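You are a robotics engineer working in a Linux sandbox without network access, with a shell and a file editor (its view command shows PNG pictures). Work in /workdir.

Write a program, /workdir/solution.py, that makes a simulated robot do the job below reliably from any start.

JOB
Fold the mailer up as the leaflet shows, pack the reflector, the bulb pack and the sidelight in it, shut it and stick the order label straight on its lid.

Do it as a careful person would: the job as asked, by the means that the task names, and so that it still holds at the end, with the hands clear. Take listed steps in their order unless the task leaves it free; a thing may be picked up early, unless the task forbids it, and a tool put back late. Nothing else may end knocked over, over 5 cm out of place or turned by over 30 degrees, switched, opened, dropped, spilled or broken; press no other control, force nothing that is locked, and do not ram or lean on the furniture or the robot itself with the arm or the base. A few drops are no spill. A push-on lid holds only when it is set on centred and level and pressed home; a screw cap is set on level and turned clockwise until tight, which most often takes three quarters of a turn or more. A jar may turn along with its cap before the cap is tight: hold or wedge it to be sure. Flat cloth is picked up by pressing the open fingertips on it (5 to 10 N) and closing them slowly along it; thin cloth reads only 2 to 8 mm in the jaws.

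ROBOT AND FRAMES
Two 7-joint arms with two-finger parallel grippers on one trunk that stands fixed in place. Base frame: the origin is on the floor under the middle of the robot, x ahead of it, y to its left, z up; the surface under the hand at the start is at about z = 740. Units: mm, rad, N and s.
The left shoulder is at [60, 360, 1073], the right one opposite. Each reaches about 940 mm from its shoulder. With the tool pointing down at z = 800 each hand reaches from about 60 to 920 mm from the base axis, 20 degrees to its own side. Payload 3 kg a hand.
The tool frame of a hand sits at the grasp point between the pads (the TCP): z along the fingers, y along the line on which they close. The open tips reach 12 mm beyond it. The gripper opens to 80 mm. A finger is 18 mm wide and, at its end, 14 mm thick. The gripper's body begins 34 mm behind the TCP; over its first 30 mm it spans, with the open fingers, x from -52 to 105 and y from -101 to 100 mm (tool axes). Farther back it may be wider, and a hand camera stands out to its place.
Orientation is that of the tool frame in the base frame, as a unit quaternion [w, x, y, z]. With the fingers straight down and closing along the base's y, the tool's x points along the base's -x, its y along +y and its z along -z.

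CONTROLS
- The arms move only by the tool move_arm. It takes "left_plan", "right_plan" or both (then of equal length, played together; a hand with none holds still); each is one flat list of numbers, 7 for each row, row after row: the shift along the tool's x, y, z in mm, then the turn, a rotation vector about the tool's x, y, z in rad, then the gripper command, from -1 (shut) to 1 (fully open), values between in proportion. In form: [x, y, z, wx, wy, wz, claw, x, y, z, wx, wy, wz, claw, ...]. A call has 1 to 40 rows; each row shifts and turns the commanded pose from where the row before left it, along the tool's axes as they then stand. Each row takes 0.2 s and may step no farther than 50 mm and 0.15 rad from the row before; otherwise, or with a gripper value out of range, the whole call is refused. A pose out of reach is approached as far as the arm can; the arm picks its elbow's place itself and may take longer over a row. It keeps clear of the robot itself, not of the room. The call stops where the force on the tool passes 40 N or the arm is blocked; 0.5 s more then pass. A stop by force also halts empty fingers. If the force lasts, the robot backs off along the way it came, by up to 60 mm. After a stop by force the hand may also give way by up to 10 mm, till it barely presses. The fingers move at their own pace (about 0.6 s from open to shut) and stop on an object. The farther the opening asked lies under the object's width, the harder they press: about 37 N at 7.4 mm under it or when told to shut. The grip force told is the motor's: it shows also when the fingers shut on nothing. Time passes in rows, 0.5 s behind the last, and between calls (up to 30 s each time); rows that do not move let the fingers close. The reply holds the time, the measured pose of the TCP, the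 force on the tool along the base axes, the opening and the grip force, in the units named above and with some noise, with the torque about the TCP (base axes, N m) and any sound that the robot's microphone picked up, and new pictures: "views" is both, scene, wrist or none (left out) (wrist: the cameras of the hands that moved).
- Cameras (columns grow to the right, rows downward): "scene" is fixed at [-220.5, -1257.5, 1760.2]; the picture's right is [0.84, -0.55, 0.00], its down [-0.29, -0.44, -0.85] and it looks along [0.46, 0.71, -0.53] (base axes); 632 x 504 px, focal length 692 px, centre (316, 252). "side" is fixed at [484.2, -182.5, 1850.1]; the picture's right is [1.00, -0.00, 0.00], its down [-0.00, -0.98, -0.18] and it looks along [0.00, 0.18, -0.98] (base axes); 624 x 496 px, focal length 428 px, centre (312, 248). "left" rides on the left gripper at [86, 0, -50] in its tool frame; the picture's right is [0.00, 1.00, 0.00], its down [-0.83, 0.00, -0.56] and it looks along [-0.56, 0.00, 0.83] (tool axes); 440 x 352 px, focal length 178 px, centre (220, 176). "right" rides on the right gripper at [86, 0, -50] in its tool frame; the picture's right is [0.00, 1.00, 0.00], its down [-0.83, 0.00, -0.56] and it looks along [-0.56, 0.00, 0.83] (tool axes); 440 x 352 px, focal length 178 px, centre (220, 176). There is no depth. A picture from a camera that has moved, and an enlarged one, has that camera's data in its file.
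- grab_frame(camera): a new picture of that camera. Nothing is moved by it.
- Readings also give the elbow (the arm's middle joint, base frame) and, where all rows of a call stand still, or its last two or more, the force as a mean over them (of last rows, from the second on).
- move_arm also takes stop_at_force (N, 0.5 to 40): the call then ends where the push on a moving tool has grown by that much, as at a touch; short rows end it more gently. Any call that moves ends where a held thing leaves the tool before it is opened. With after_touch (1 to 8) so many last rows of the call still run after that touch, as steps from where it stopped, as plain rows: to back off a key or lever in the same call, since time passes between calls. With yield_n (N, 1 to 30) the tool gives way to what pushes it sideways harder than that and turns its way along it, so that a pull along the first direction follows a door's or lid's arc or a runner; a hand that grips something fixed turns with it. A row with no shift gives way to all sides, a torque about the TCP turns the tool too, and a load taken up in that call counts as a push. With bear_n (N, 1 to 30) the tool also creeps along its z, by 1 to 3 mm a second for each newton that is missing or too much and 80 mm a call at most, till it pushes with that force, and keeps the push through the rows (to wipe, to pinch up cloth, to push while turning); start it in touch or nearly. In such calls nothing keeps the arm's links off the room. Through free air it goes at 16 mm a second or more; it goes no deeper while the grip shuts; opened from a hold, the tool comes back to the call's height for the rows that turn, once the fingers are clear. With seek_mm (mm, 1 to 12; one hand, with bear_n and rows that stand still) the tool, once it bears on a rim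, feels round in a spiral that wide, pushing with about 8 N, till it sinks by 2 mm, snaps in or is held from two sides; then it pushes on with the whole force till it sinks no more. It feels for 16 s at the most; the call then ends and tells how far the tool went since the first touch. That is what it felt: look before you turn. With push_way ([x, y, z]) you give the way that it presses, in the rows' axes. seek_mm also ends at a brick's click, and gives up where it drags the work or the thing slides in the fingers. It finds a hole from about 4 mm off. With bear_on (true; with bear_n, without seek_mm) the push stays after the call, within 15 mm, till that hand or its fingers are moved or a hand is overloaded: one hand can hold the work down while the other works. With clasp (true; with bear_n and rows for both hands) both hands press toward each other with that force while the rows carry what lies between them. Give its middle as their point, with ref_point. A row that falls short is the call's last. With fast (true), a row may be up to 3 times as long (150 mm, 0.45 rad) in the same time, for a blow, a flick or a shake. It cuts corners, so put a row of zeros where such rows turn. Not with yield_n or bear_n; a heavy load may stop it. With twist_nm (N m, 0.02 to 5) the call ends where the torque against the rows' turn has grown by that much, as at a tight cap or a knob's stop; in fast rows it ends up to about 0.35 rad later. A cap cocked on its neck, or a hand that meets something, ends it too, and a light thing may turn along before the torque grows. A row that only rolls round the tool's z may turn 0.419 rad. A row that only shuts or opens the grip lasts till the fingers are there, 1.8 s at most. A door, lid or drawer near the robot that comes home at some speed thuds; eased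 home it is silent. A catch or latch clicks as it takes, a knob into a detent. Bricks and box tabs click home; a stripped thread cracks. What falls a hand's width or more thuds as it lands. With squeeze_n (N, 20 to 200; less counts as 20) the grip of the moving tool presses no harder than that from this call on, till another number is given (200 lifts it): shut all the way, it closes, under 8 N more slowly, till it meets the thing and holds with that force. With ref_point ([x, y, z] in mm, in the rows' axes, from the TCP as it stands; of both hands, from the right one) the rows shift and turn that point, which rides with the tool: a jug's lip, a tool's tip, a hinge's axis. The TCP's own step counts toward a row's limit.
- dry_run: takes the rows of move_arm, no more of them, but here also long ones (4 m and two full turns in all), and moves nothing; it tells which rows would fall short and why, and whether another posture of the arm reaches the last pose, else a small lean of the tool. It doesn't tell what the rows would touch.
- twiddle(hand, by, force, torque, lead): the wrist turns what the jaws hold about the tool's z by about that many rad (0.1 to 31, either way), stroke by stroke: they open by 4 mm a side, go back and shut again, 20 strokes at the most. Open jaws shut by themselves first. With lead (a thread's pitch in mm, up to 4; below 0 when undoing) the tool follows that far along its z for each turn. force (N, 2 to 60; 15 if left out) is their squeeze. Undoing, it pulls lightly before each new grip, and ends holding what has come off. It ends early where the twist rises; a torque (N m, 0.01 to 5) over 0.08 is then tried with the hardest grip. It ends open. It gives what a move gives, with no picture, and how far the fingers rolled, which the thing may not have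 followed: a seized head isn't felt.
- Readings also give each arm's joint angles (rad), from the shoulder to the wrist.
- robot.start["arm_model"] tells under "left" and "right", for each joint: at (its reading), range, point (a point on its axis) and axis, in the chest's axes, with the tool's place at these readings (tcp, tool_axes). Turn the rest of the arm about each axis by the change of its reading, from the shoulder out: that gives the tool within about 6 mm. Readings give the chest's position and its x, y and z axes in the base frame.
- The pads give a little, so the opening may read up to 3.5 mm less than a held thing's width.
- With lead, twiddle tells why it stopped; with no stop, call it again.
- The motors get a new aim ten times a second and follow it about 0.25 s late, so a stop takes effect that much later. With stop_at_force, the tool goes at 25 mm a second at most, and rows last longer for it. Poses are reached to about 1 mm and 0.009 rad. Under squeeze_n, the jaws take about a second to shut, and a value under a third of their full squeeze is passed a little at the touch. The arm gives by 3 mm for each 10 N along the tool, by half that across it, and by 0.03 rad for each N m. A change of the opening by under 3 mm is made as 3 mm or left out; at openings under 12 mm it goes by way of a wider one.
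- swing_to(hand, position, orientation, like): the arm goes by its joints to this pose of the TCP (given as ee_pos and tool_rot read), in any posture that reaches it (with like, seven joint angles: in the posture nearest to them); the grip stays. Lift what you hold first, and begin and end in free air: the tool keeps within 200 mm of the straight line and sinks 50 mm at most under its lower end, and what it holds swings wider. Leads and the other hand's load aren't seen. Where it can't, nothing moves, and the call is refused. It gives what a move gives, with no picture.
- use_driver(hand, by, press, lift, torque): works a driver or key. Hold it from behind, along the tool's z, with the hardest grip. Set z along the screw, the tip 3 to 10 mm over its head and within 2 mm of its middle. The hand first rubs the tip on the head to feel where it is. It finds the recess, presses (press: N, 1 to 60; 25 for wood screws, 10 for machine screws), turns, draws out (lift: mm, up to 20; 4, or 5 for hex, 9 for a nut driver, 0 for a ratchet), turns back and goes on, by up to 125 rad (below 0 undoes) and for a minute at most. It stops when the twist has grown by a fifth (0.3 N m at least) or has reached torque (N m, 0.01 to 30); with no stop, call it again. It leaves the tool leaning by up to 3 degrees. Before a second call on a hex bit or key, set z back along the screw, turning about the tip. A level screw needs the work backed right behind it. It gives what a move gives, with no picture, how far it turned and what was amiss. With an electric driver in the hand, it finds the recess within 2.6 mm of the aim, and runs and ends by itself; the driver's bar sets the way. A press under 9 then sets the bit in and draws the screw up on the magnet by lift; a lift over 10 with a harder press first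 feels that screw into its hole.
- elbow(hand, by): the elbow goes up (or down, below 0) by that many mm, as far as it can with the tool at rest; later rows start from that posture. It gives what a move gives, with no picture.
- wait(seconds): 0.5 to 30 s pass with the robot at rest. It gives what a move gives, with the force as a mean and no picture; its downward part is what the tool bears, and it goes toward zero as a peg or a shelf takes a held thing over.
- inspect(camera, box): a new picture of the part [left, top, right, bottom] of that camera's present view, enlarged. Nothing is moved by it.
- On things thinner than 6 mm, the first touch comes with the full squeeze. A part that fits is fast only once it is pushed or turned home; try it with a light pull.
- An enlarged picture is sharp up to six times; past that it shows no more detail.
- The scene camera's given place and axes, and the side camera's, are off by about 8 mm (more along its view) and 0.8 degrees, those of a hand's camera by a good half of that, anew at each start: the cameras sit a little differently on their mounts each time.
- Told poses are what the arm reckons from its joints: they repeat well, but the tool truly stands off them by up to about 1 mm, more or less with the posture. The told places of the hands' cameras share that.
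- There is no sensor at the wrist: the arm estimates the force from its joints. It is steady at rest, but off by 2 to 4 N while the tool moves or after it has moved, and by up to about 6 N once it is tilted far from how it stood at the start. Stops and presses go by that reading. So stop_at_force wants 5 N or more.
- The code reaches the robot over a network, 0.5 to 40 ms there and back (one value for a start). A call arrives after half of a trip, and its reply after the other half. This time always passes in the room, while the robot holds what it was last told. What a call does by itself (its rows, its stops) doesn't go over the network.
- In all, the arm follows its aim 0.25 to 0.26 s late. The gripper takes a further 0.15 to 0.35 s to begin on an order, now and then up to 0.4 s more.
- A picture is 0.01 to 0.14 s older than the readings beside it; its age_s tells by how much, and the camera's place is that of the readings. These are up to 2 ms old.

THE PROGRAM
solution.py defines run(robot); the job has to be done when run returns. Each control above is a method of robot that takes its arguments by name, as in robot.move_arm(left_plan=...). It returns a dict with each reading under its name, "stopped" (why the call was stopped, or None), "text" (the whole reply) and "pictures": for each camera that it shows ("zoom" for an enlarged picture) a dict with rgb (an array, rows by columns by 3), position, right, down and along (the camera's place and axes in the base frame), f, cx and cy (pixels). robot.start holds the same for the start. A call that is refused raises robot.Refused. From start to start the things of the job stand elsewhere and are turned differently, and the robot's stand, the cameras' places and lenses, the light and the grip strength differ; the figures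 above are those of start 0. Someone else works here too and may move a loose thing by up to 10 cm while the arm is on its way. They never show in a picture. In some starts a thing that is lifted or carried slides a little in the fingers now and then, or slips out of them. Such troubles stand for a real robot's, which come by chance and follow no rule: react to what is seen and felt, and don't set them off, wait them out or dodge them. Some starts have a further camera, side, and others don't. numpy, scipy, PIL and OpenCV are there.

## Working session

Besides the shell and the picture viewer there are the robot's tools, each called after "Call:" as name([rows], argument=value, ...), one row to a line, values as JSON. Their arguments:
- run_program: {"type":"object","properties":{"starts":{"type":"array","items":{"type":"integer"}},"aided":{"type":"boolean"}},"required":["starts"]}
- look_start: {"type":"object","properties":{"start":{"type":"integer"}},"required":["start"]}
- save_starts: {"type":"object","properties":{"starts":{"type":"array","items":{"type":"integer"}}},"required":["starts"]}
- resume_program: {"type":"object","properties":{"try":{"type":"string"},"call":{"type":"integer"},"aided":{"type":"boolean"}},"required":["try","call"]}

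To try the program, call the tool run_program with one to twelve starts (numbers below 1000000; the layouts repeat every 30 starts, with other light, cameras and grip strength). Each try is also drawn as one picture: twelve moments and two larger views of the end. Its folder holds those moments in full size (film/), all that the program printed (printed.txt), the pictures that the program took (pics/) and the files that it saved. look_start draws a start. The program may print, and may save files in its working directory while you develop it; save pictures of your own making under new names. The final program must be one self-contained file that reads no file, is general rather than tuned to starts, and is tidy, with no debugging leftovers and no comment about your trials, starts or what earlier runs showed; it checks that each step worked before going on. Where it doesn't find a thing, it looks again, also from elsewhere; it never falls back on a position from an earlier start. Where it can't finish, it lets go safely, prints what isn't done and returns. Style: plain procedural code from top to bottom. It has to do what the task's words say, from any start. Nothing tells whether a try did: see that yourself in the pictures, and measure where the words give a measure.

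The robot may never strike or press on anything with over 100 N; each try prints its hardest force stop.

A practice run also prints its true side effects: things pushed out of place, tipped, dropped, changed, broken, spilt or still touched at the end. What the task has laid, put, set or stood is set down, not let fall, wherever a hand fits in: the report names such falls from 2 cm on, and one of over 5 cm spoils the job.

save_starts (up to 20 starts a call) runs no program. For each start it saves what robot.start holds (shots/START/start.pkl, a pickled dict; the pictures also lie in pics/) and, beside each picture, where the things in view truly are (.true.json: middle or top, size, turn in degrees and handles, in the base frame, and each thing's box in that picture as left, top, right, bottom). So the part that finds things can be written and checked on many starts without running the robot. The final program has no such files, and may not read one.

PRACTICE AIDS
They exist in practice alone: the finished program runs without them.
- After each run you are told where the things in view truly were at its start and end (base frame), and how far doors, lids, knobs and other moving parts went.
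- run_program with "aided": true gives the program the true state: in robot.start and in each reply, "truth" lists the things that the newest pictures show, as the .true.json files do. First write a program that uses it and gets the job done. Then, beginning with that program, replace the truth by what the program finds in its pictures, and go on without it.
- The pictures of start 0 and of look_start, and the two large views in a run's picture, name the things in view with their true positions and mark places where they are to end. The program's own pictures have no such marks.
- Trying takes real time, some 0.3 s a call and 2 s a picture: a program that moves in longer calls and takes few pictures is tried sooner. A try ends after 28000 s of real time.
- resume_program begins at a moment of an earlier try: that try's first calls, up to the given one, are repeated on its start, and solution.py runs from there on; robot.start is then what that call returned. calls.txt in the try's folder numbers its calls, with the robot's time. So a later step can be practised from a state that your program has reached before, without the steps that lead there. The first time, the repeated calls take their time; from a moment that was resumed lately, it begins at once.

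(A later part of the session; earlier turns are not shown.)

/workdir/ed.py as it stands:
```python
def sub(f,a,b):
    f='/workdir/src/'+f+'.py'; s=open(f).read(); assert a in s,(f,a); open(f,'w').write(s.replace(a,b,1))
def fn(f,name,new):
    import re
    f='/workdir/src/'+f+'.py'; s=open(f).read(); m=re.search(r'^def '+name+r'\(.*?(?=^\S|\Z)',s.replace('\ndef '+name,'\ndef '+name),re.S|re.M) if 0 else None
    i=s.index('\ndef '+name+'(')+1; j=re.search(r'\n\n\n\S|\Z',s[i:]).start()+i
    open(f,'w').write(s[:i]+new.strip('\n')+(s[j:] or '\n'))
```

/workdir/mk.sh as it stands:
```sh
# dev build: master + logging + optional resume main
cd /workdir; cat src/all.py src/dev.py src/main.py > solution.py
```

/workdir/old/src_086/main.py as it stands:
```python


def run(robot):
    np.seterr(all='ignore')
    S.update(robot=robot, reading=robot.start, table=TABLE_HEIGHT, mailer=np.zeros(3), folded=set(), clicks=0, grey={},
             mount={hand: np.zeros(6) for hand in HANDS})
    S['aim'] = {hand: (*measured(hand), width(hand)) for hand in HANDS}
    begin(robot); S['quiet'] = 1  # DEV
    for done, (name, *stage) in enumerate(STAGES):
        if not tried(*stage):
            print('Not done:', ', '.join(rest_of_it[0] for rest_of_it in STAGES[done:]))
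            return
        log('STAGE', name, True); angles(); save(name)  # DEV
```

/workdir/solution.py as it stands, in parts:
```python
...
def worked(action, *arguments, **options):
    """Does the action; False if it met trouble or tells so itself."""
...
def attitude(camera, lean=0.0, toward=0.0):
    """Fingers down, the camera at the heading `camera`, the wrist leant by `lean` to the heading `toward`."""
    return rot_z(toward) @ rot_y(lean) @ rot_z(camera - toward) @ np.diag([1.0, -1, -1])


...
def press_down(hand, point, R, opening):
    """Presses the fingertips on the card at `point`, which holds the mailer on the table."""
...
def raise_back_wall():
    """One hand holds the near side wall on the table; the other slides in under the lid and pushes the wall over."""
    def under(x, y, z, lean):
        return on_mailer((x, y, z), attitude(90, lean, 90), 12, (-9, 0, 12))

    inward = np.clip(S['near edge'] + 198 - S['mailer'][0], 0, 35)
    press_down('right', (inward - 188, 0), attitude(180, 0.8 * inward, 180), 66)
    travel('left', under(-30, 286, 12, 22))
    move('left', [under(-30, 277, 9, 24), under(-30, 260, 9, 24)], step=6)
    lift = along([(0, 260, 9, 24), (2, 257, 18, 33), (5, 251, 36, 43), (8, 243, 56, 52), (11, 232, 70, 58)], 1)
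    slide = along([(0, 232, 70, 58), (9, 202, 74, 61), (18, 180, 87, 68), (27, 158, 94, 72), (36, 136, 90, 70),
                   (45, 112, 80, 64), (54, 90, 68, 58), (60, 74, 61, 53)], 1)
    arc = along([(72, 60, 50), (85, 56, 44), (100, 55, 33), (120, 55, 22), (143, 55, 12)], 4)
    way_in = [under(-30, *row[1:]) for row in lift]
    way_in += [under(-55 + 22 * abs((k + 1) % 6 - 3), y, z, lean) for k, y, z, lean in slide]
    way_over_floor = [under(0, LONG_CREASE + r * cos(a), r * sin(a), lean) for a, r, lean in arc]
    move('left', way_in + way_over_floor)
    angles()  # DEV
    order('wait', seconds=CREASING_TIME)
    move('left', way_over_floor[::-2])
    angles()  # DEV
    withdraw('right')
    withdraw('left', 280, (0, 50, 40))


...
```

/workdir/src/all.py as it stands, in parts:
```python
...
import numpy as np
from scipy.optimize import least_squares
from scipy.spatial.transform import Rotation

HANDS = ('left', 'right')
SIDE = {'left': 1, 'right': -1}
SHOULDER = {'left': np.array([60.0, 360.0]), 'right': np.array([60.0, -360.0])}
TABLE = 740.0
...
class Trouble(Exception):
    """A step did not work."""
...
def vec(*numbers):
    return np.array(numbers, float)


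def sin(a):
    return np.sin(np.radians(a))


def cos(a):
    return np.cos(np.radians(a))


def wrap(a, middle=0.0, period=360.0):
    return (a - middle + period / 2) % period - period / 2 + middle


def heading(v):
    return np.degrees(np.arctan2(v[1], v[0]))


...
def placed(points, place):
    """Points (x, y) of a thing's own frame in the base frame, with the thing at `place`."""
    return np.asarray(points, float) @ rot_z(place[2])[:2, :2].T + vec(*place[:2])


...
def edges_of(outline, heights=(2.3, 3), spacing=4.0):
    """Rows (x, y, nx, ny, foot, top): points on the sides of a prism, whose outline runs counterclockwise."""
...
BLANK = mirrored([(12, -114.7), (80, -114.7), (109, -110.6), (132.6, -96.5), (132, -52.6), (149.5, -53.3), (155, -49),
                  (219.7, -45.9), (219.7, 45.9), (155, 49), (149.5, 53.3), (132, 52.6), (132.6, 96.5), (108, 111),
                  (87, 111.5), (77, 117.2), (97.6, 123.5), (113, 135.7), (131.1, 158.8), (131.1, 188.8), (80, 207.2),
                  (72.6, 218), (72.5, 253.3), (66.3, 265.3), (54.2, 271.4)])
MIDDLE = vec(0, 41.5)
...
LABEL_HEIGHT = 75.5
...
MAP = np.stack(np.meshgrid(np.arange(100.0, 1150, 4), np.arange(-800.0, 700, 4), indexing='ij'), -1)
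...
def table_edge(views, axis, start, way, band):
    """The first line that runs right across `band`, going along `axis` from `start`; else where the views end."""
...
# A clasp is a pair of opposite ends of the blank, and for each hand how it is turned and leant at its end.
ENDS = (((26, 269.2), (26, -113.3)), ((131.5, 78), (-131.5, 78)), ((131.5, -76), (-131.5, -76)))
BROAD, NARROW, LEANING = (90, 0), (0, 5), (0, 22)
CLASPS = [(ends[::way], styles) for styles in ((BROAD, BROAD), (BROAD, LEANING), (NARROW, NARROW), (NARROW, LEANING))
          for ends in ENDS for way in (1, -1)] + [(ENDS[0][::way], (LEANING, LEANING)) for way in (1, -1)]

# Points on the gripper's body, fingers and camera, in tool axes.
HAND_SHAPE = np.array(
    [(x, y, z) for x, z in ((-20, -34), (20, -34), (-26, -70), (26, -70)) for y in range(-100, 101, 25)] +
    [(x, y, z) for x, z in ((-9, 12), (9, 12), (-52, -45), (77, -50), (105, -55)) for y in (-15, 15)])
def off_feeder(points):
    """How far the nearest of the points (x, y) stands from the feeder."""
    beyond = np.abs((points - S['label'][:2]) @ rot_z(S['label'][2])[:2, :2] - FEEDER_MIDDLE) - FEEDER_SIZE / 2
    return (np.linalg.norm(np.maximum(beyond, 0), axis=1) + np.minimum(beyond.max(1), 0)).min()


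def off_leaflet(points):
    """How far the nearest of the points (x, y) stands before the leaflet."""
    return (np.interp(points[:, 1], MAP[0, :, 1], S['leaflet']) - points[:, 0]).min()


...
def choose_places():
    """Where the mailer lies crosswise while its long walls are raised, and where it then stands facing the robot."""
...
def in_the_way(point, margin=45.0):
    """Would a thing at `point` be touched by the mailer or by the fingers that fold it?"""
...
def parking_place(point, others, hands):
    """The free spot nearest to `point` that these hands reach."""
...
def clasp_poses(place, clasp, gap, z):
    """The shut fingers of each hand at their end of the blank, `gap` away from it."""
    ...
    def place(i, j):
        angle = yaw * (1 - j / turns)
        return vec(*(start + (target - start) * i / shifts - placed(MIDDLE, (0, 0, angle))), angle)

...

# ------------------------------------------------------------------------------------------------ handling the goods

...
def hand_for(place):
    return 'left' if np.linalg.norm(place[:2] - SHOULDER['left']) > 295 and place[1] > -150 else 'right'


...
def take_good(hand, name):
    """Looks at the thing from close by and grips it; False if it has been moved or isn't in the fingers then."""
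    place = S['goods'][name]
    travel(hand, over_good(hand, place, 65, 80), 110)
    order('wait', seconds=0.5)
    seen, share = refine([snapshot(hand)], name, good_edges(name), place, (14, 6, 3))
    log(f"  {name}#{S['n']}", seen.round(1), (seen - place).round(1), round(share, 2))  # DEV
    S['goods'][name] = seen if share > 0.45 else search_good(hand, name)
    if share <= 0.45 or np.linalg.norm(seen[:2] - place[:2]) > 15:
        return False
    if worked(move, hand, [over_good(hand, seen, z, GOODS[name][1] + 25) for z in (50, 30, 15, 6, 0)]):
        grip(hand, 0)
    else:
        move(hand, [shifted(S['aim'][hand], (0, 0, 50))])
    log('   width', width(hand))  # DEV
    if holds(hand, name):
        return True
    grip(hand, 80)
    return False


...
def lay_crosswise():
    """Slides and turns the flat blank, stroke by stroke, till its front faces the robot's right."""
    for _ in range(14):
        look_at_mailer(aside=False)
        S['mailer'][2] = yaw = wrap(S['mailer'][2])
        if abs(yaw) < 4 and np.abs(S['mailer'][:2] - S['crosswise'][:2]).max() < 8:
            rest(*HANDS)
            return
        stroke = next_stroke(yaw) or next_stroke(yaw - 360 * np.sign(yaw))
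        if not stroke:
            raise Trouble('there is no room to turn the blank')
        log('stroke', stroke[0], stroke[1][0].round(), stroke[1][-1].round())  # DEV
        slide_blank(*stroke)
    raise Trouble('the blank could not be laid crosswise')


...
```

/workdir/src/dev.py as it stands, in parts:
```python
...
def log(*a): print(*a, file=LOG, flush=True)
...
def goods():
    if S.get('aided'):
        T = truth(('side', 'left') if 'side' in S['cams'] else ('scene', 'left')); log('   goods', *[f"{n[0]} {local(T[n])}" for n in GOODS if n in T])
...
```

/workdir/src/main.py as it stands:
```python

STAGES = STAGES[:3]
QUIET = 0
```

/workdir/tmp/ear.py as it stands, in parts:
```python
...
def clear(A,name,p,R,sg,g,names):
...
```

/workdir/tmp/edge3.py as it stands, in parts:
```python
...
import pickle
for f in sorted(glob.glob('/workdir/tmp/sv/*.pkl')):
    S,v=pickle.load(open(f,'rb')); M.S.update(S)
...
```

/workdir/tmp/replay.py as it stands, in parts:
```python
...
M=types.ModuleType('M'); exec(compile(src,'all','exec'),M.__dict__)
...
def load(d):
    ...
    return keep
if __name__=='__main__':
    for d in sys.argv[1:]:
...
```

```bash
cd /workdir && for s in 26 20; do echo == $s; sed -n '/STAGE making room/,/TROUBLE front/p' runs/089_start$s/log.txt | cut -c1-170; done; echo == 23; grep -B4 -A2 stopped runs/089_start23/log.txt | cut -c1-170
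```

```text
== 26
STAGE making room True
   #46  (542, -120, -171, 0) 
SAVE making room n=46 {'folded': set(), 'mailer': [542.18, -119.4, -171.09]}
#47 t75 l p 76 -123 268 e -0.3 0.7 0.5 F 0 -1 0 w80 
#47 t75 r p 123 175 268 e -0.7 -0.3 -0.3 F -2 -0 0 w80 
  look#49 [ 542.2 -119.2 -171.1] moved [ 0.   0.2 -0. ] 0.92
stroke (((26, -113.3), (26, 269.2)), ((90, 0), (0, 22))) [ 542. -119. -171.] [ 520. -130. -136.]
#50 t81 l p 26 -135 9 e -0.5 1.1 0.6 F 0 -0 -1 w0 
#50 t81 r p 26 286 14 e -0.2 -0.1 -0.8 F 1 1 -0 w0 
#51 t82 l p 26 -134 3 e -0.4 0.6 -0.1 F 0 1 0 w0 
#51 t82 r p 27 285 6 e -0.9 0.3 0.3 F 0 1 -0 w0 
#52 t84 l p 27 -134 1 e -0.6 0.4 -1.8 F 1 -1 4 w0 
#52 t84 r p 27 285 3 e -0.8 0.2 -1.3 F 1 1 3 w0 
    table [0.6, 0.1]
#53 t84 l p 27 -134 3 e -0.6 0.6 0.2 F -0 0 -1 w0 
#53 t84 r p 27 285 7 e -1.0 0.2 -0.0 F 1 0 -1 w0 
#54 t86 l p 27 -128 3 e -0.5 0.9 -0.2 F -0 0 0 w0 
#54 t86 r p 27 279 5 e -1.2 -0.6 -0.3 F 1 3 -2 w0 
#55 t88 l p 86 -107 3 e 6.5 5.7 -0.4 F -1 0 -0 w0 stopped in row 11 (right hand): the force on the tool passed its limit at 4
#55 t88 r p -60 271 7 e -12.8 -2.7 -1.4 F 1 1 0 w10 stopped in row 11 (right hand): the force on the tool passed its limit at 4
TROUBLE move_both the arm met something
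#56 t90 l p 23 -136 92 e 1.5 0.1 0.3 F -2 1 0 w0 
#56 t90 r p 30 284 96 e -0.0 0.2 0.6 F 1 0 -1 w0 
#57 t95 l p 8 -139 268 e 0.6 0.1 0.4 F -1 0 0 w80 
#57 t95 r p 162 119 268 e 0.6 -0.3 0.4 F -1 1 -1 w80 
  look#59 [ 525.1 -134.1 -160.2] moved [ -2.3  -9.6 -11. ] 0.89
TROUBLE front_wall there is no room to turn the blank
== 20
STAGE making room True
   #45  (461, -3, 81, 0) 
SAVE making room n=45 {'folded': set(), 'mailer': [461.62, -2.53, 81.34]}
#46 t69 l p 142 104 268 e -0.1 -0.2 -0.4 F 1 1 2 w80 
#46 t69 r p -155 59 269 e 0.2 -0.4 -0.5 F 0 -1 1 w80 
  look#48 [461.4  -3.1  81.3] moved [-0.2 -0.5 -0. ] 0.84
stroke (((131.5, 78), (-131.5, 78)), ((90, 0), (90, 0))) [461.  -3.  81.] [475.  51.  39.]
#49 t72 l p 150 78 11 e 1.6 0.3 -0.7 F -2 -0 2 w0 
#49 t72 r p -151 79 10 e -0.6 -1.1 0.0 F -0 -0 1 w0 
#50 t72 l p 153 77 3 e -0.5 0.6 -0.3 F -1 1 1 w0 
#50 t72 r p -152 78 4 e -0.3 -0.2 -0.5 F 0 -1 0 w0 
#51 t74 l p 153 78 1 e -0.7 0.1 -1.7 F 0 3 8 w0 
#51 t74 r p -151 78 0 e -0.5 -0.2 -1.4 F -0 -0 6 w0 
    table [0.5, 0.2]
#52 t75 l p 153 78 3 e -0.9 0.3 0.9 F -2 -0 1 w0 
#52 t75 r p -152 78 3 e -0.4 -0.3 0.3 F 1 -2 0 w0 
#53 t76 l p 146 77 2 e -1.1 0.5 0.6 F 2 2 1 w0 
#53 t76 r p -145 79 2 e 0.0 -0.6 0.1 F -3 -2 0 w0 
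#54 t81 l p 216 -48 2 e -0.8 1.4 0.0 F 1 -1 1 w0 
#54 t81 r p 3 151 2 e -0.3 -0.9 0.0 F -3 1 1 w0 
#55 t83 l p 152 79 91 e -0.3 -0.7 1.0 F -1 -0 -1 w0 
#55 t83 r p -151 78 91 e -0.6 -0.2 0.6 F 1 -0 0 w0 
#56 t86 l p 41 203 267 e -1.3 -1.5 1.1 F 0 -1 -0 w80 
#56 t86 r p -147 -33 268 e -0.5 0.4 0.3 F 1 0 0 w80 
  look#58 [475.7  52.3  38.4] moved [ 0.6  0.9 -0.1] 0.94
TROUBLE front_wall there is no room to turn the blank
== 23
#24 t31 l p 266 -284 5 e -0.3 0.3 0.3 F 1 -1 0 w58 
#25 t34 l p 277 -197 278 e 0.2 0.2 0.2 F 2 1 -1 w80 
#27 t38 l p 248 -86 70 e -1.7 -0.2 0.2 F 2 0 -0 w80 
  reflector#29 [422.8 233.6  -8.7] [-1.2  1.6  1.3] 1.0
#30 t41 l p 248 -87 16 e -0.2 1.0 -11.0 F -0 0 0 w58 stopped in row 5 (left hand): the force on the tool passed its limit at 40 
#30 t41 r p -114 173 307 e 0.0 0.2 0.0 F 1 -1 -1 w80 stopped in row 5 (left hand): the force on the tool passed its limit at 40 
#31 t42 l p 248 -87 16 e -0.2 0.7 -10.7 F 1 -0 -0 w58 stopped in row 2 (left hand): the force on the tool passed its limit at 40 
#31 t42 r p -114 173 307 e -0.1 0.3 0.0 F 0 1 -2 w80 stopped in row 2 (left hand): the force on the tool passed its limit at 40 
#32 t43 l p 248 -87 16 e -0.2 1.1 -10.7 F 1 1 -1 w58 stopped in row 2 (left hand): the force on the tool passed its limit at 40 
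#32 t43 r p -114 173 307 e 0.0 0.0 0.0 F 1 1 -1 w80 stopped in row 2 (left hand): the force on the tool passed its limit at 40 
TROUBLE move the arm met something
#33 t44 l p 248 -87 65 e -0.5 -0.2 0.3 F 1 -0 -1 w58 
--
#110 t186 r p -50 -173 3 e 0.4 -0.5 -0.3 F -0 0 1 w80 
#111 t189 r p -50 -173 0 e -0.1 -0.0 -1.2 F 0 0 3 w80 
    table [0.0]
#112 t189 r p -50 -173 3 e 0.2 -0.0 0.4 F 0 -0 0 w80 
#113 t192 l p 24 19 9 e 0.9 0.2 -5.3 F 0 1 -0 w50 stopped in row 8 (left hand): the force on the tool passed its limit at 40 
#113 t192 r p -50 -168 1 e 0.1 3.3 -0.4 F -0 1 1 w80 stopped in row 8 (left hand): the force on the tool passed its limit at 40 
#114 t193 l p 25 19 9 e 0.3 0.6 -5.0 F -5 2 12 w50 
#114 t193 r p -50 -167 1 e -0.0 1.9 0.0 F -2 -5 5 w78 
```

```bash
cd /workdir && sed -n '/#33 t44/,+8p' runs/089_start23/log.txt | cut -c1-150; python3 - <<'E'
import re,glob,numpy as np
for f in sorted(glob.glob('/workdir/runs/0[78]*/log.txt')):
    for l in open(f):
        m=re.search(r"look#(\d+) .* moved \[(.*?)\]",l)
        if m:
            v=np.array(m.group(2).split(),float)
            if np.hypot(*v[:2])>22 and abs(v[2])<300: print(f.split('/')[3],l.strip())
E
grep -n "off_feeder\|off_leaflet\|slant\|clasp_is_clear\|heapq" src/all.py
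```

```text
#33 t44 l p 248 -87 65 e -0.5 -0.2 0.3 F 1 -0 -1 w58 
   width 58.0
#34 t45 l p 248 -88 66 e -0.1 0.3 0.1 F 1 -0 -1 w80 
#35 t47 l p 280 -197 277 e -2.0 1.1 0.9 F 1 -2 -0 w80 
#36 t49 l p 246 -85 71 e 1.5 -1.4 -1.1 F 2 0 -0 w80 
  reflector#38 [422.8 233.6  -8.7] [0. 0. 0.] 0.0
#39 t52 l p 215 -134 238 e -0.7 0.7 -0.3 F 0 -0 -1 w80 
  search reflector [464. 264. -10.] 0.88151646
#41 t54 l p 279 -197 277 e -1.8 1.1 0.7 F 0 0 -1 w80 
074_start5 look#134 [660.3  18.4  -6.9] moved [ -2.9 -38.   -6.7] 0.75 ('err', array([ 0.4, -0.5]), np.float64(0.1))
074_start9 look#65 [422.3 -76.1 -34. ] moved [-43.7  -7.7 -34. ] 0.92 ('err', array([0.3, 0.1]), np.float64(0.0))
074_start9 look#124 [ 467.5 -110.5   13.8] moved [  1.8 -43.7  14.5] 0.6 ('err', array([ 0.4, -0.6]), np.float64(-0.2))
075_start3 look#73 [ 535.  -216.2  -11. ] moved [  21.  -136.2  -11. ] 0.86 ('err', array([ 1.2, -1. ]), np.float64(-0.0))
075_start3 look#83 [ 536.  -176.4   -9.6] moved [ 22.  -96.4  -9.6] 0.91 ('err', array([ 1.1, -0.2]), np.float64(0.4))
082_start2 look#248 [ 454.5  -29.2 -104.1] moved [-27.5 -48.2 -14. ] 0.59 ('err', array([1. , 0.8]), np.float64(-0.1))
082_start2 look#294 [462.1 -43.2 -98.3] moved [-30.1 -72.5  -8.3] 0.72 ('err', array([1.1, 1.2]), np.float64(-0.3))
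082_start2 look#371 [484.7  77.9 -80.3] moved [-2.4 33.6  8.9] 0.47 ('err', array([47.1,  1.9]), np.float64(0.7))
083_start2 look#285 [505.8 158.1 -99.3] moved [ 22.  140.1  -4.8] 0.34 ('err', array([-97.4,  -0. ]), np.float64(-1.3))
083_start2 look#297 [491.1  62.  -98. ] moved [-14.6 -96.1   1.4] 0.53 ('err', array([-0.2,  1.1]), np.float64(0.0))
084_start12 look#115 [384.6 -97.6 -34.8] moved [-80.7 -25.8 -34.7] 0.19 ('err', array([-153.6,  175.1]), np.float64(-18.8))
084_start12 look#118 [ 383.5 -100.   -34. ] moved [-81.8 -28.2 -33.9] 0.18 ('err', array([-150.7,  174.6]), np.float64(-18.0))
084_start12 look#121 [ 382.5 -101.   -33.4] moved [-82.9 -29.3 -33.4] 0.19 ('err', array([-149.4,  174.5]), np.float64(-17.4))
084_start12 look#128 [384.4 -97.4 -34.8] moved [-80.9 -25.7 -34.8] 0.19 ('err', array([-154.,  175.]), np.float64(-18.8))
084_start12 look#131 [383.  -99.5 -34. ] moved [-82.3 -27.8 -34. ] 0.19 ('err', array([-151.6,  174.5]), np.float64(-18.0))
084_start12 look#134 [ 382.4 -102.4  -33.1] moved [-82.9 -30.7 -33.1] 0.19 ('err', array([-147.8,  174.2]), np.float64(-17.1))
084_start18 look#125 [ 444.1 -130.   -24.5] moved [ -1.1 -74.6 -23.7] 0.77 ('err', array([ 0.5, -0.8]), np.float64(-0.5))
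084_start18 look#178 [ 456.5 -155.9  -37.5] moved [  9.8 -98.7 -37.4] 0.85 ('err', array([ 0.2, -1. ]), np.float64(-0.5))
084_start18 look#231 [ 450.1 -160.3  -35.2] moved [   3.6 -103.8  -35.2] 0.85 ('err', array([-0. , -1.6]), np.float64(-0.2))
085_start35 look#64 [723.5 -34.7  57.2] moved [ 10.8 -21.3  14.3] 0.96 ('err', array([ 0.5, -0.3]), np.float64(0.2))
086_start36 look#59 [480.6 -35.  -21.3] moved [ 10.6  20.1 -21.3] 0.92 ('err', array([0.5, 0.2]), np.float64(-0.3))
086_start43 look#48 [ 644.8  -47.3 -172.3] moved [ 50.4 -13.7 -37.3] 0.9 ('err', array([-0.8,  0.4]), np.float64(-0.3))
7:import heapq
669:def off_feeder(points):
675:def off_leaflet(points):
691:        if off_leaflet(placed(BLANK, S['crosswise'])) > 18:
711:        if (off_leaflet(spot + [(75, -105), (75, 0), (75, 105)]) > 0
730:def slant(place, clasp):
735:def clasp_is_clear(place, clasp):
737:    if slant(place, clasp) > 54 or placed(clasp[0], place)[:, 0].min() < S['near edge'] + 20:
742:        if (not 318 < wrist < 780 or off_feeder(shape[shape[:, 2] < LABEL_HEIGHT + 9, :2]) < 10
743:                or off_leaflet(shape[:, :2] - 0.5 * shape[:, 2:] * (1, 0)) < 10):
754:    room = min(14, off_feeder(card) - 2), min(8, off_leaflet(card) - 2)
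762:        cost, path = heapq.heappop(queue)
768:        if not clasp_is_clear(place(i, j), CLASPS[k]) or off_feeder(card) < room[0] or off_leaflet(card) < room[1]:
773:        awkward = 1 + (slant(place(i, j), CLASPS[k]) / 45) ** 4 + k / 20
775:            heapq.heappush(queue, (cost + awkward * np.hypot(di, dj), path + ((i + di, j + dj, k),)))
777:            heapq.heappush(queue, (cost + 60, path + ((i, j, other_clasp),)))
```

```bash
cd /workdir && cp src/all.py old/all_088.py && python3 - <<'E'
from ed import *
import re
sub('all',"import heapq\nimport re\n","import re\n")
sub('all',"from scipy.optimize import least_squares\n","from scipy.optimize import least_squares\nfrom scipy.sparse import csr_matrix\nfrom scipy.sparse.csgraph import dijkstra\n")
sub('all',"    return (np.linalg.norm(np.maximum(beyond, 0), axis=1) + np.minimum(beyond.max(1), 0)).min()","    return (np.linalg.norm(np.maximum(beyond, 0), axis=-1) + np.minimum(beyond.max(-1), 0)).min(-1)")
sub('all',"    return (np.interp(points[:, 1], MAP[0, :, 1], S['leaflet']) - points[:, 0]).min()\n",'''    return (np.interp(points[..., 1], MAP[0, :, 1], S['leaflet']) - points[..., 0]).min(-1)


def off_goods(points):
    """How far the nearest of the points (x, y) stands from the goods."""
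    return np.min([np.linalg.norm(points - place[:2], axis=-1).min(-1) for place in S['goods'].values()], 0) - 48
''')
sub('all','''ENDS = (((26, 269.2), (26, -113.3)), ((131.5, 78), (-131.5, 78)), ((131.5, -76), (-131.5, -76)))
''','''LONG_ENDS = [((x, 269.2), (x, -113.3)) for x in (26, -26, 46, -46)]
ENDS = LONG_ENDS + [((131.5, y), (-131.5, y)) for y in (78, -76)]
''')
sub('all','''CLASPS = [(ends[::way], styles) for styles in ((BROAD, BROAD), (BROAD, LEANING), (NARROW, NARROW), (NARROW, LEANING))
          for ends in ENDS for way in (1, -1)] + [(ENDS[0][::way], (LEANING, LEANING)) for way in (1, -1)]
''','''CLASPS = [(ends[::way], styles) for styles in ((BROAD, BROAD), (BROAD, LEANING), (NARROW, NARROW), (NARROW, LEANING))
          for ends in ENDS for way in (1, -1)]
CLASPS += [(ends[::way], (LEANING, LEANING)) for ends in LONG_ENDS for way in (1, -1)]
''')
s=open('src/all.py').read()
i=s.index('def slant('); j=s.index('# ------------------------------------------------------------------------------------------------ handling the goods')
s=s[:i]+'''def room_for_card(spots, yaw):
    """The room around the blank, for each of the spots (x, y) at which it may lie."""
    card = spots[..., None, :] + placed(edges_of(BLANK, spacing=12)[:, :2], (0, 0, yaw))
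    return np.min([off_feeder(card), off_leaflet(card) + 4, off_goods(card)], 0)


def room_for_hands(spots, yaw, clasp):
    """The room that the hands have in a clasp: to the table's edge, to the limits of reach and to the things around."""
    rooms = [spots[..., 0] + placed(clasp[0], (0, 0, yaw))[:, 0].min() - S['near edge'] - 12]
    for hand, (p, R, _) in clasp_poses((0, 0, yaw), clasp, 4, 0).items():
        wrist = np.linalg.norm(spots + (p - 250 * R[:, 2])[:2] - SHOULDER[hand], axis=-1)
        shape = HAND_SHAPE @ R.T + p
        points, z = spots[..., None, :] + shape[:, :2], shape[:, 2] - TABLE
        rooms += [wrist - 314, 784 - wrist, off_feeder(points[..., z < LABEL_HEIGHT + 9, :]) - 3,
                  off_leaflet(points - np.outer(z, (0.5, 0))) - 3, off_goods(points[..., z < 25, :])]
    return np.min(rooms, 0)


def efforts(spots, yaw, least_room):
    """How awkward each clasp is with the blank at each of the spots; infinite where it can't be used."""
    around_card = room_for_card(spots, yaw) - least_room
    effort = np.full(around_card.shape + (len(CLASPS),), np.inf)
    for k, clasp in enumerate(CLASPS):
        slant = abs(wrap(heading(np.subtract(*clasp[0])) + yaw - 90))
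        if slant < 57:
            room = np.minimum(np.minimum(around_card, room_for_hands(spots, yaw, clasp)), 3 * (57 - slant))
            effort[..., k] = np.where(room > 0, 1 + (slant / 45) ** 4 + k / 40 + 15 * np.exp(-room / 7), np.inf)
    return effort


def next_stroke():
    """The first stroke, as (clasp, places), of the easiest way on which the blank comes to lie crosswise."""
    start, goal = (vec(*placed(MIDDLE, place), wrap(place[2])) for place in (S['mailer'], S['crosswise']))
    xs, ys = (np.union1d(np.arange(min(pair) - 90, max(pair) + 105, 15), pair) for pair in zip(start[:2], goal[:2]))
    yaws = np.union1d(np.arange(-180, 180, 4.5), start[2])
    grid = np.stack(np.meshgrid(xs, ys, yaws, indexing='ij'), -1)
    first, last = (np.abs(grid - end).sum(-1).argmin() for end in (start, goal))
    grid[..., :2] -= [placed(MIDDLE, (0, 0, yaw)) for yaw in yaws]
    least_room = min(4, room_for_card(S['mailer'][:2], S['mailer'][2]) - 2)
    effort = np.stack([efforts(grid[:, :, k, :2], yaw, least_room) for k, yaw in enumerate(yaws)], 2)
    effort[[0, -1]] = effort[:, [0, -1]] = np.inf

    # The nodes of the graph are the places with each clasp, and after these the places with the hands off.
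    nodes, held, off = np.arange(effort.size).reshape(effort.shape), np.flatnonzero(effort < np.inf), effort.size
    links = [(held, off + held // len(CLASPS), 30 + 3 * effort.flat[held])]
    for step in np.mgrid[-1:2, -1:2, -1:2].reshape(3, -1).T[:13]:
        beside = np.roll(nodes, step, (0, 1, 2)).flat[held]
        links.append((held, beside, np.linalg.norm(step) * (effort.flat[held] + effort.flat[beside]) / 2))
    a, b, cost = (np.concatenate(column) for column in zip(*links))
    graph = csr_matrix((cost, (a, b)), shape=[off + grid.size // 3] * 2)
    onward = dijkstra(graph, directed=False, indices=off + last, return_predecessors=True)[1]

    stroke = [onward[off + first]]
    if stroke[0] < 0:
        raise Trouble('there is no room to turn the blank')
    while onward[stroke[-1]] < off:
        stroke.append(onward[stroke[-1]])
    places = grid.reshape(-1, 3)[np.array(stroke) // len(CLASPS)]
    places[:, 2] = np.degrees(np.unwrap(np.radians(places[:, 2])))
    return CLASPS[stroke[0] % len(CLASPS)], list(places)


'''+s[j:]
open('src/all.py','w').write(s)
sub('all','''        stroke = next_stroke(yaw) or next_stroke(yaw - 360 * np.sign(yaw))
        if not stroke:
            raise Trouble('there is no room to turn the blank')
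''','''        stroke = next_stroke()
''')
sub('all',"for z in (50, 30, 15, 6, 0)]):","for z in (50, 30, 15, 6, 0)], jolts=0):")
E
cat > tmp/plan.py <<'E'
from replay import *
import pickle,time
S=M.S
def setup(f):
    S0,v=pickle.load(open(f,'rb')); S.clear(); S.update(S0)
    places=np.array([*S['goods'].values(),S['label']])
    S['near edge']=M.table_edge(v,0,places[:,0].min()-30,-1,(-700,450))
    M.choose_places()
    for _ in range(12):
        names=[n for n,p in S['goods'].items() if M.in_the_way(p[:2]) or M.hand_for(p)=='right']
        if not names: break
        n=max(names,key=lambda n:S['goods'][n][1])
        S['goods'][n]=M.vec(*M.parking_place(S['goods'][n][:2],[p[:2] for k,p in S['goods'].items() if k!=n],{M.hand_for(S['goods'][n]),'left'}),0)
def layouts():
    L={}
    for f in sorted(glob.glob('/workdir/tmp/sv/*.pkl')): L[int(re.search(r'start(\d+)',f).group(1))%30]=f
    return sorted(L.items())
if __name__=='__main__':
  for n,f in layouts():
    setup(f); out=[]; t=time.time(); m0=S['mailer'].copy()
    for _ in range(8):
        if abs(M.wrap(S['mailer'][2]))<4 and np.abs(S['mailer'][:2]-S['crosswise'][:2]).max()<8: break
        try: c,pl=M.next_stroke()
        except M.Trouble: out.append('DEAD'); break
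        r=[min(M.room_for_hands(p[:2],p[2],c),M.room_for_card(p[:2],p[2])) for p in pl]
        out.append(f"k{M.CLASPS.index(c)} n{len(pl)} >{pl[-1][0]:.0f},{pl[-1][1]:.0f},{pl[-1][2]:.0f} r{r[0]:.0f}/{min(r):.0f}/{r[-1]:.0f}")
        S['mailer']=pl[-1].copy()
    print(n,m0.round(),' | '.join(out),'%.1fs'%((time.time()-t)/max(1,len(out))),flush=True)
E
OMP_NUM_THREADS=1 timeout 570 python3 tmp/plan.py
```

```text
0 [ 679. -101.   58.] k8 n5 >673,-64,45 r15/15/41 | k0 n11 >658,5,0 r27/27/69 5.1s
1 [ 426. -123. -122.] k9 n19 >431,-70,-45 r44/44/73 | k0 n11 >512,-80,0 r33/24/24 5.1s
2 [535. -47. 162.] k3 n8 >581,-12,135 r61/45/45 | k8 n21 >581,-71,45 r69/59/69 | k0 n11 >562,-61,0 r45/45/52 4.3s
3 [ 532. -279.  -17.] k14 n16 >514,-80,0 r23/23/50 6.9s
4 [ 472.   41. -112.] k9 n16 >481,-4,-45 r85/79/79 | k0 n11 >562,-31,0 r53/46/46 4.4s
5 [736. -32.  77.] k20 n10 >702,-7,45 r19/19/54 | k2 n11 >658,56,0 r28/28/50 5.0s
6 [ 423.  -80. -105.] k9 n15 >404,-30,-45 r19/19/59 | k0 n11 >470,-55,0 r34/30/30 4.0s
7 [ 554. -207.  131.] k8 n21 >487,-99,45 r22/22/26 | k0 n11 >458,-66,0 r26/26/38 5.5s
8 [ 462. -143.  -53.] k0 n13 >514,-80,0 r20/20/54 4.6s
9 [ 402.  -64. -112.] k9 n16 >426,-56,-45 r35/35/53 | k0 n11 >466,-68,0 r31/26/26 3.5s
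10 [499. -79. 115.] k10 n17 >506,-81,45 r81/32/42 | k0 n11 >500,-55,0 r28/28/56 4.7s
11 [489. -58.  74.] k8 n8 >523,-76,45 r47/47/59 | k0 n11 >514,-49,0 r35/35/53 4.8s
12 [507.  13. 124.] k8 n19 >502,-98,45 r52/38/38 | k4 n11 >496,-80,0 r28/28/28 3.8s
13 [ 638.  -58. -180.] k7 n11 >555,-41,-135 r12/12/39 | k9 n21 >555,-99,-45 r41/41/78 | k2 n11 >614,-80,0 r40/31/31 3.9s
14 [ 420. -136.   14.] k0 n8 >450,-60,0 r65/42/42 5.1s
15 [416. -90. -76.] k9 n8 >427,-49,-45 r45/45/85 | k0 n11 >490,-52,0 r41/30/30 4.3s
16 [ 399. -116.  -97.] k9 n13 >426,-60,-45 r25/25/41 | k0 n11 >442,-54,0 r34/32/46 4.1s
17 [354.  33. -78.] k9 n9 >411,12,-45 r64/40/40 | k0 n11 >462,36,0 r66/54/55 4.2s
18 [ 429. -203. -112.] k9 n19 >425,-70,-40 r11/11/51 | k0 n10 >490,-80,0 r33/23/23 4.2s
19 [407. -74. -70.] k21 n7 >417,-44,-45 r49/49/51 | k0 n11 >500,23,0 r35/35/44 5.3s
20 [462.  -3.  81.] k8 n11 >465,34,45 r14/14/44 | k48 n11 >454,56,0 r25/22/22 4.3s
21 [462. -85. -63.] k9 n6 >484,-80,-45 r28/28/68 | k0 n11 >566,-12,0 r55/30/30 5.4s
22 [ 475. -104.  -51.] k0 n13 >518,-57,0 r32/30/30 4.1s
23 [481. -19. 124.] k20 n19 >475,-116,45 r51/35/49 | k4 n11 >456,-7,0 r30/26/26 4.4s
24 [ 458. -301.  123.] k10 n20 >527,-98,45 r2/2/37 | k0 n12 >514,-80,0 r39/30/30 6.8s
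25 [521. -91. -90.] k9 n12 >593,-90,-45 r54/54/57 | k2 n11 >662,-80,0 r30/30/48 4.7s
26 [ 542. -119. -171.] k13 n10 >485,-86,-135 r26/26/69 | k9 n21 >485,-145,-45 r77/47/79 | k0 n11 >514,-80,0 r52/32/45 4.3s
27 [ 452. -124. -152.] k13 n5 >457,-117,-135 r61/43/43 | k9 n21 >457,-115,-45 r43/43/70 | k0 n11 >514,-80,0 r36/36/42 4.9s
28 [ 466.  -78. -142.] k33 n23 >422,-65,-45 r20/20/46 | k0 n11 >466,-73,0 r27/22/22 4.1s
29 [366. -89. -89.] k9 n11 >438,-88,-45 r90/45/60 | k0 n11 >478,-80,0 r30/30/34 4.3s
```

```bash
cd /workdir && cat > tmp/plan2.py <<'E'
from plan import *
rng=np.random.default_rng(0)
for n,f in layouts():
    setup(f); m0=S['mailer'].copy(); res=[]
    for dxy,da in ((25,12),(100,30)):
        dead=tot=0; ex=None
        while tot<60:
            a=rng.uniform(0,360); r=dxy*np.sqrt(rng.uniform())
            p=m0+(r*M.cos(a),r*M.sin(a),rng.uniform(-da,da))
            card=M.placed(M.edges_of(M.BLANK,spacing=12)[:,:2],p)
            if M.off_feeder(card)<3 or M.off_leaflet(card)<0 or M.off_goods(card)<-20 or M.placed(M.MIDDLE,p)[0]<S['near edge']+90: 
                if rng.uniform()<0.02: tot+=1
                continue
            tot+=1
            e=M.efforts(p[None,:2],p[2],min(4,M.room_for_card(p[:2],p[2])-2))
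            if not np.isfinite(e).any(): dead+=1; ex=p.round()
        res.append((dead,ex))
    print(n,m0.round(),S['near edge'],S['leaflet'].min(),res,flush=True)
E
OMP_NUM_THREADS=1 timeout 570 python3 tmp/plan2.py
```

```text
0 [ 679. -101.   58.] 448.0 908.0 [(0, None), (2, array([ 777., -114.,   58.]))]
1 [ 426. -123. -122.] 308.0 736.0 [(0, None), (0, None)]
2 [535. -47. 162.] 352.0 840.0 [(0, None), (0, None)]
3 [ 532. -279.  -17.] 304.0 788.0 [(0, None), (0, None)]
4 [ 472.   41. -112.] 352.0 820.0 [(0, None), (0, None)]
5 [736. -32.  77.] 448.0 1000.0 [(0, None), (2, array([816., -81.,  68.]))]
6 [ 423.  -80. -105.] 252.0 712.0 [(0, None), (0, None)]
7 [ 554. -207.  131.] 204.0 700.0 [(0, None), (0, None)]
8 [ 462. -143.  -53.] 304.0 772.0 [(0, None), (0, None)]
9 [ 402.  -64. -112.] 204.0 708.0 [(0, None), (1, array([ 376., -151., -123.]))]
10 [499. -79. 115.] 252.0 768.0 [(0, None), (0, None)]
11 [489. -58.  74.] 304.0 756.0 [(0, None), (0, None)]
12 [507.  13. 124.] 304.0 708.0 [(0, None), (0, None)]
13 [ 638.  -58. -180.] 404.0 856.0 [(0, None), (1, array([ 604., -114., -177.]))]
14 [ 420. -136.   14.] 204.0 692.0 [(0, None), (0, None)]
15 [416. -90. -76.] 256.0 732.0 [(0, None), (0, None)]
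16 [ 399. -116.  -97.] 204.0 684.0 [(0, None), (0, None)]
17 [354.  33. -78.] 252.0 700.0 [(0, None), (2, array([320.,  44., -55.]))]
18 [ 429. -203. -112.] 304.0 688.0 [(0, None), (1, array([ 436., -214., -103.]))]
19 [407. -74. -70.] 256.0 756.0 [(0, None), (0, None)]
20 [462.  -3.  81.] 256.0 688.0 [(0, None), (0, None)]
21 [462. -85. -63.] 356.0 788.0 [(0, None), (0, None)]
22 [ 475. -104.  -51.] 308.0 764.0 [(0, None), (0, None)]
23 [481. -19. 124.] 252.0 684.0 [(0, None), (0, None)]
24 [ 458. -301.  123.] 304.0 760.0 [(0, None), (0, None)]
25 [521. -91. -90.] 452.0 912.0 [(0, None), (1, array([ 588., -142., -119.]))]
26 [ 542. -119. -171.] 304.0 792.0 [(0, None), (2, array([ 522., -173., -154.]))]
27 [ 452. -124. -152.] 304.0 728.0 [(0, None), (0, None)]
28 [ 466.  -78. -142.] 256.0 696.0 [(0, None), (2, array([ 422., -134., -157.]))]
29 [366. -89. -89.] 252.0 720.0 [(0, None), (0, None)]
```

```bash
cd /workdir && python3 - <<'E'
from ed import *
sub('all',"""    press_down('right', (inward - 188, 0), attitude(180, 0.8 * inward, 180), 66)
""","""    if not worked(press_down, 'right', (inward - 188, 0), attitude(180, 0.8 * inward, 180), 66):
        S['near edge'] += 20
        raise Trouble('the side wall could not be held on the table')
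""")
E
: > src/main.py; sh mk.sh; python3 -c "import ast;ast.parse(open('solution.py').read())"
```

```text
(no output)
```

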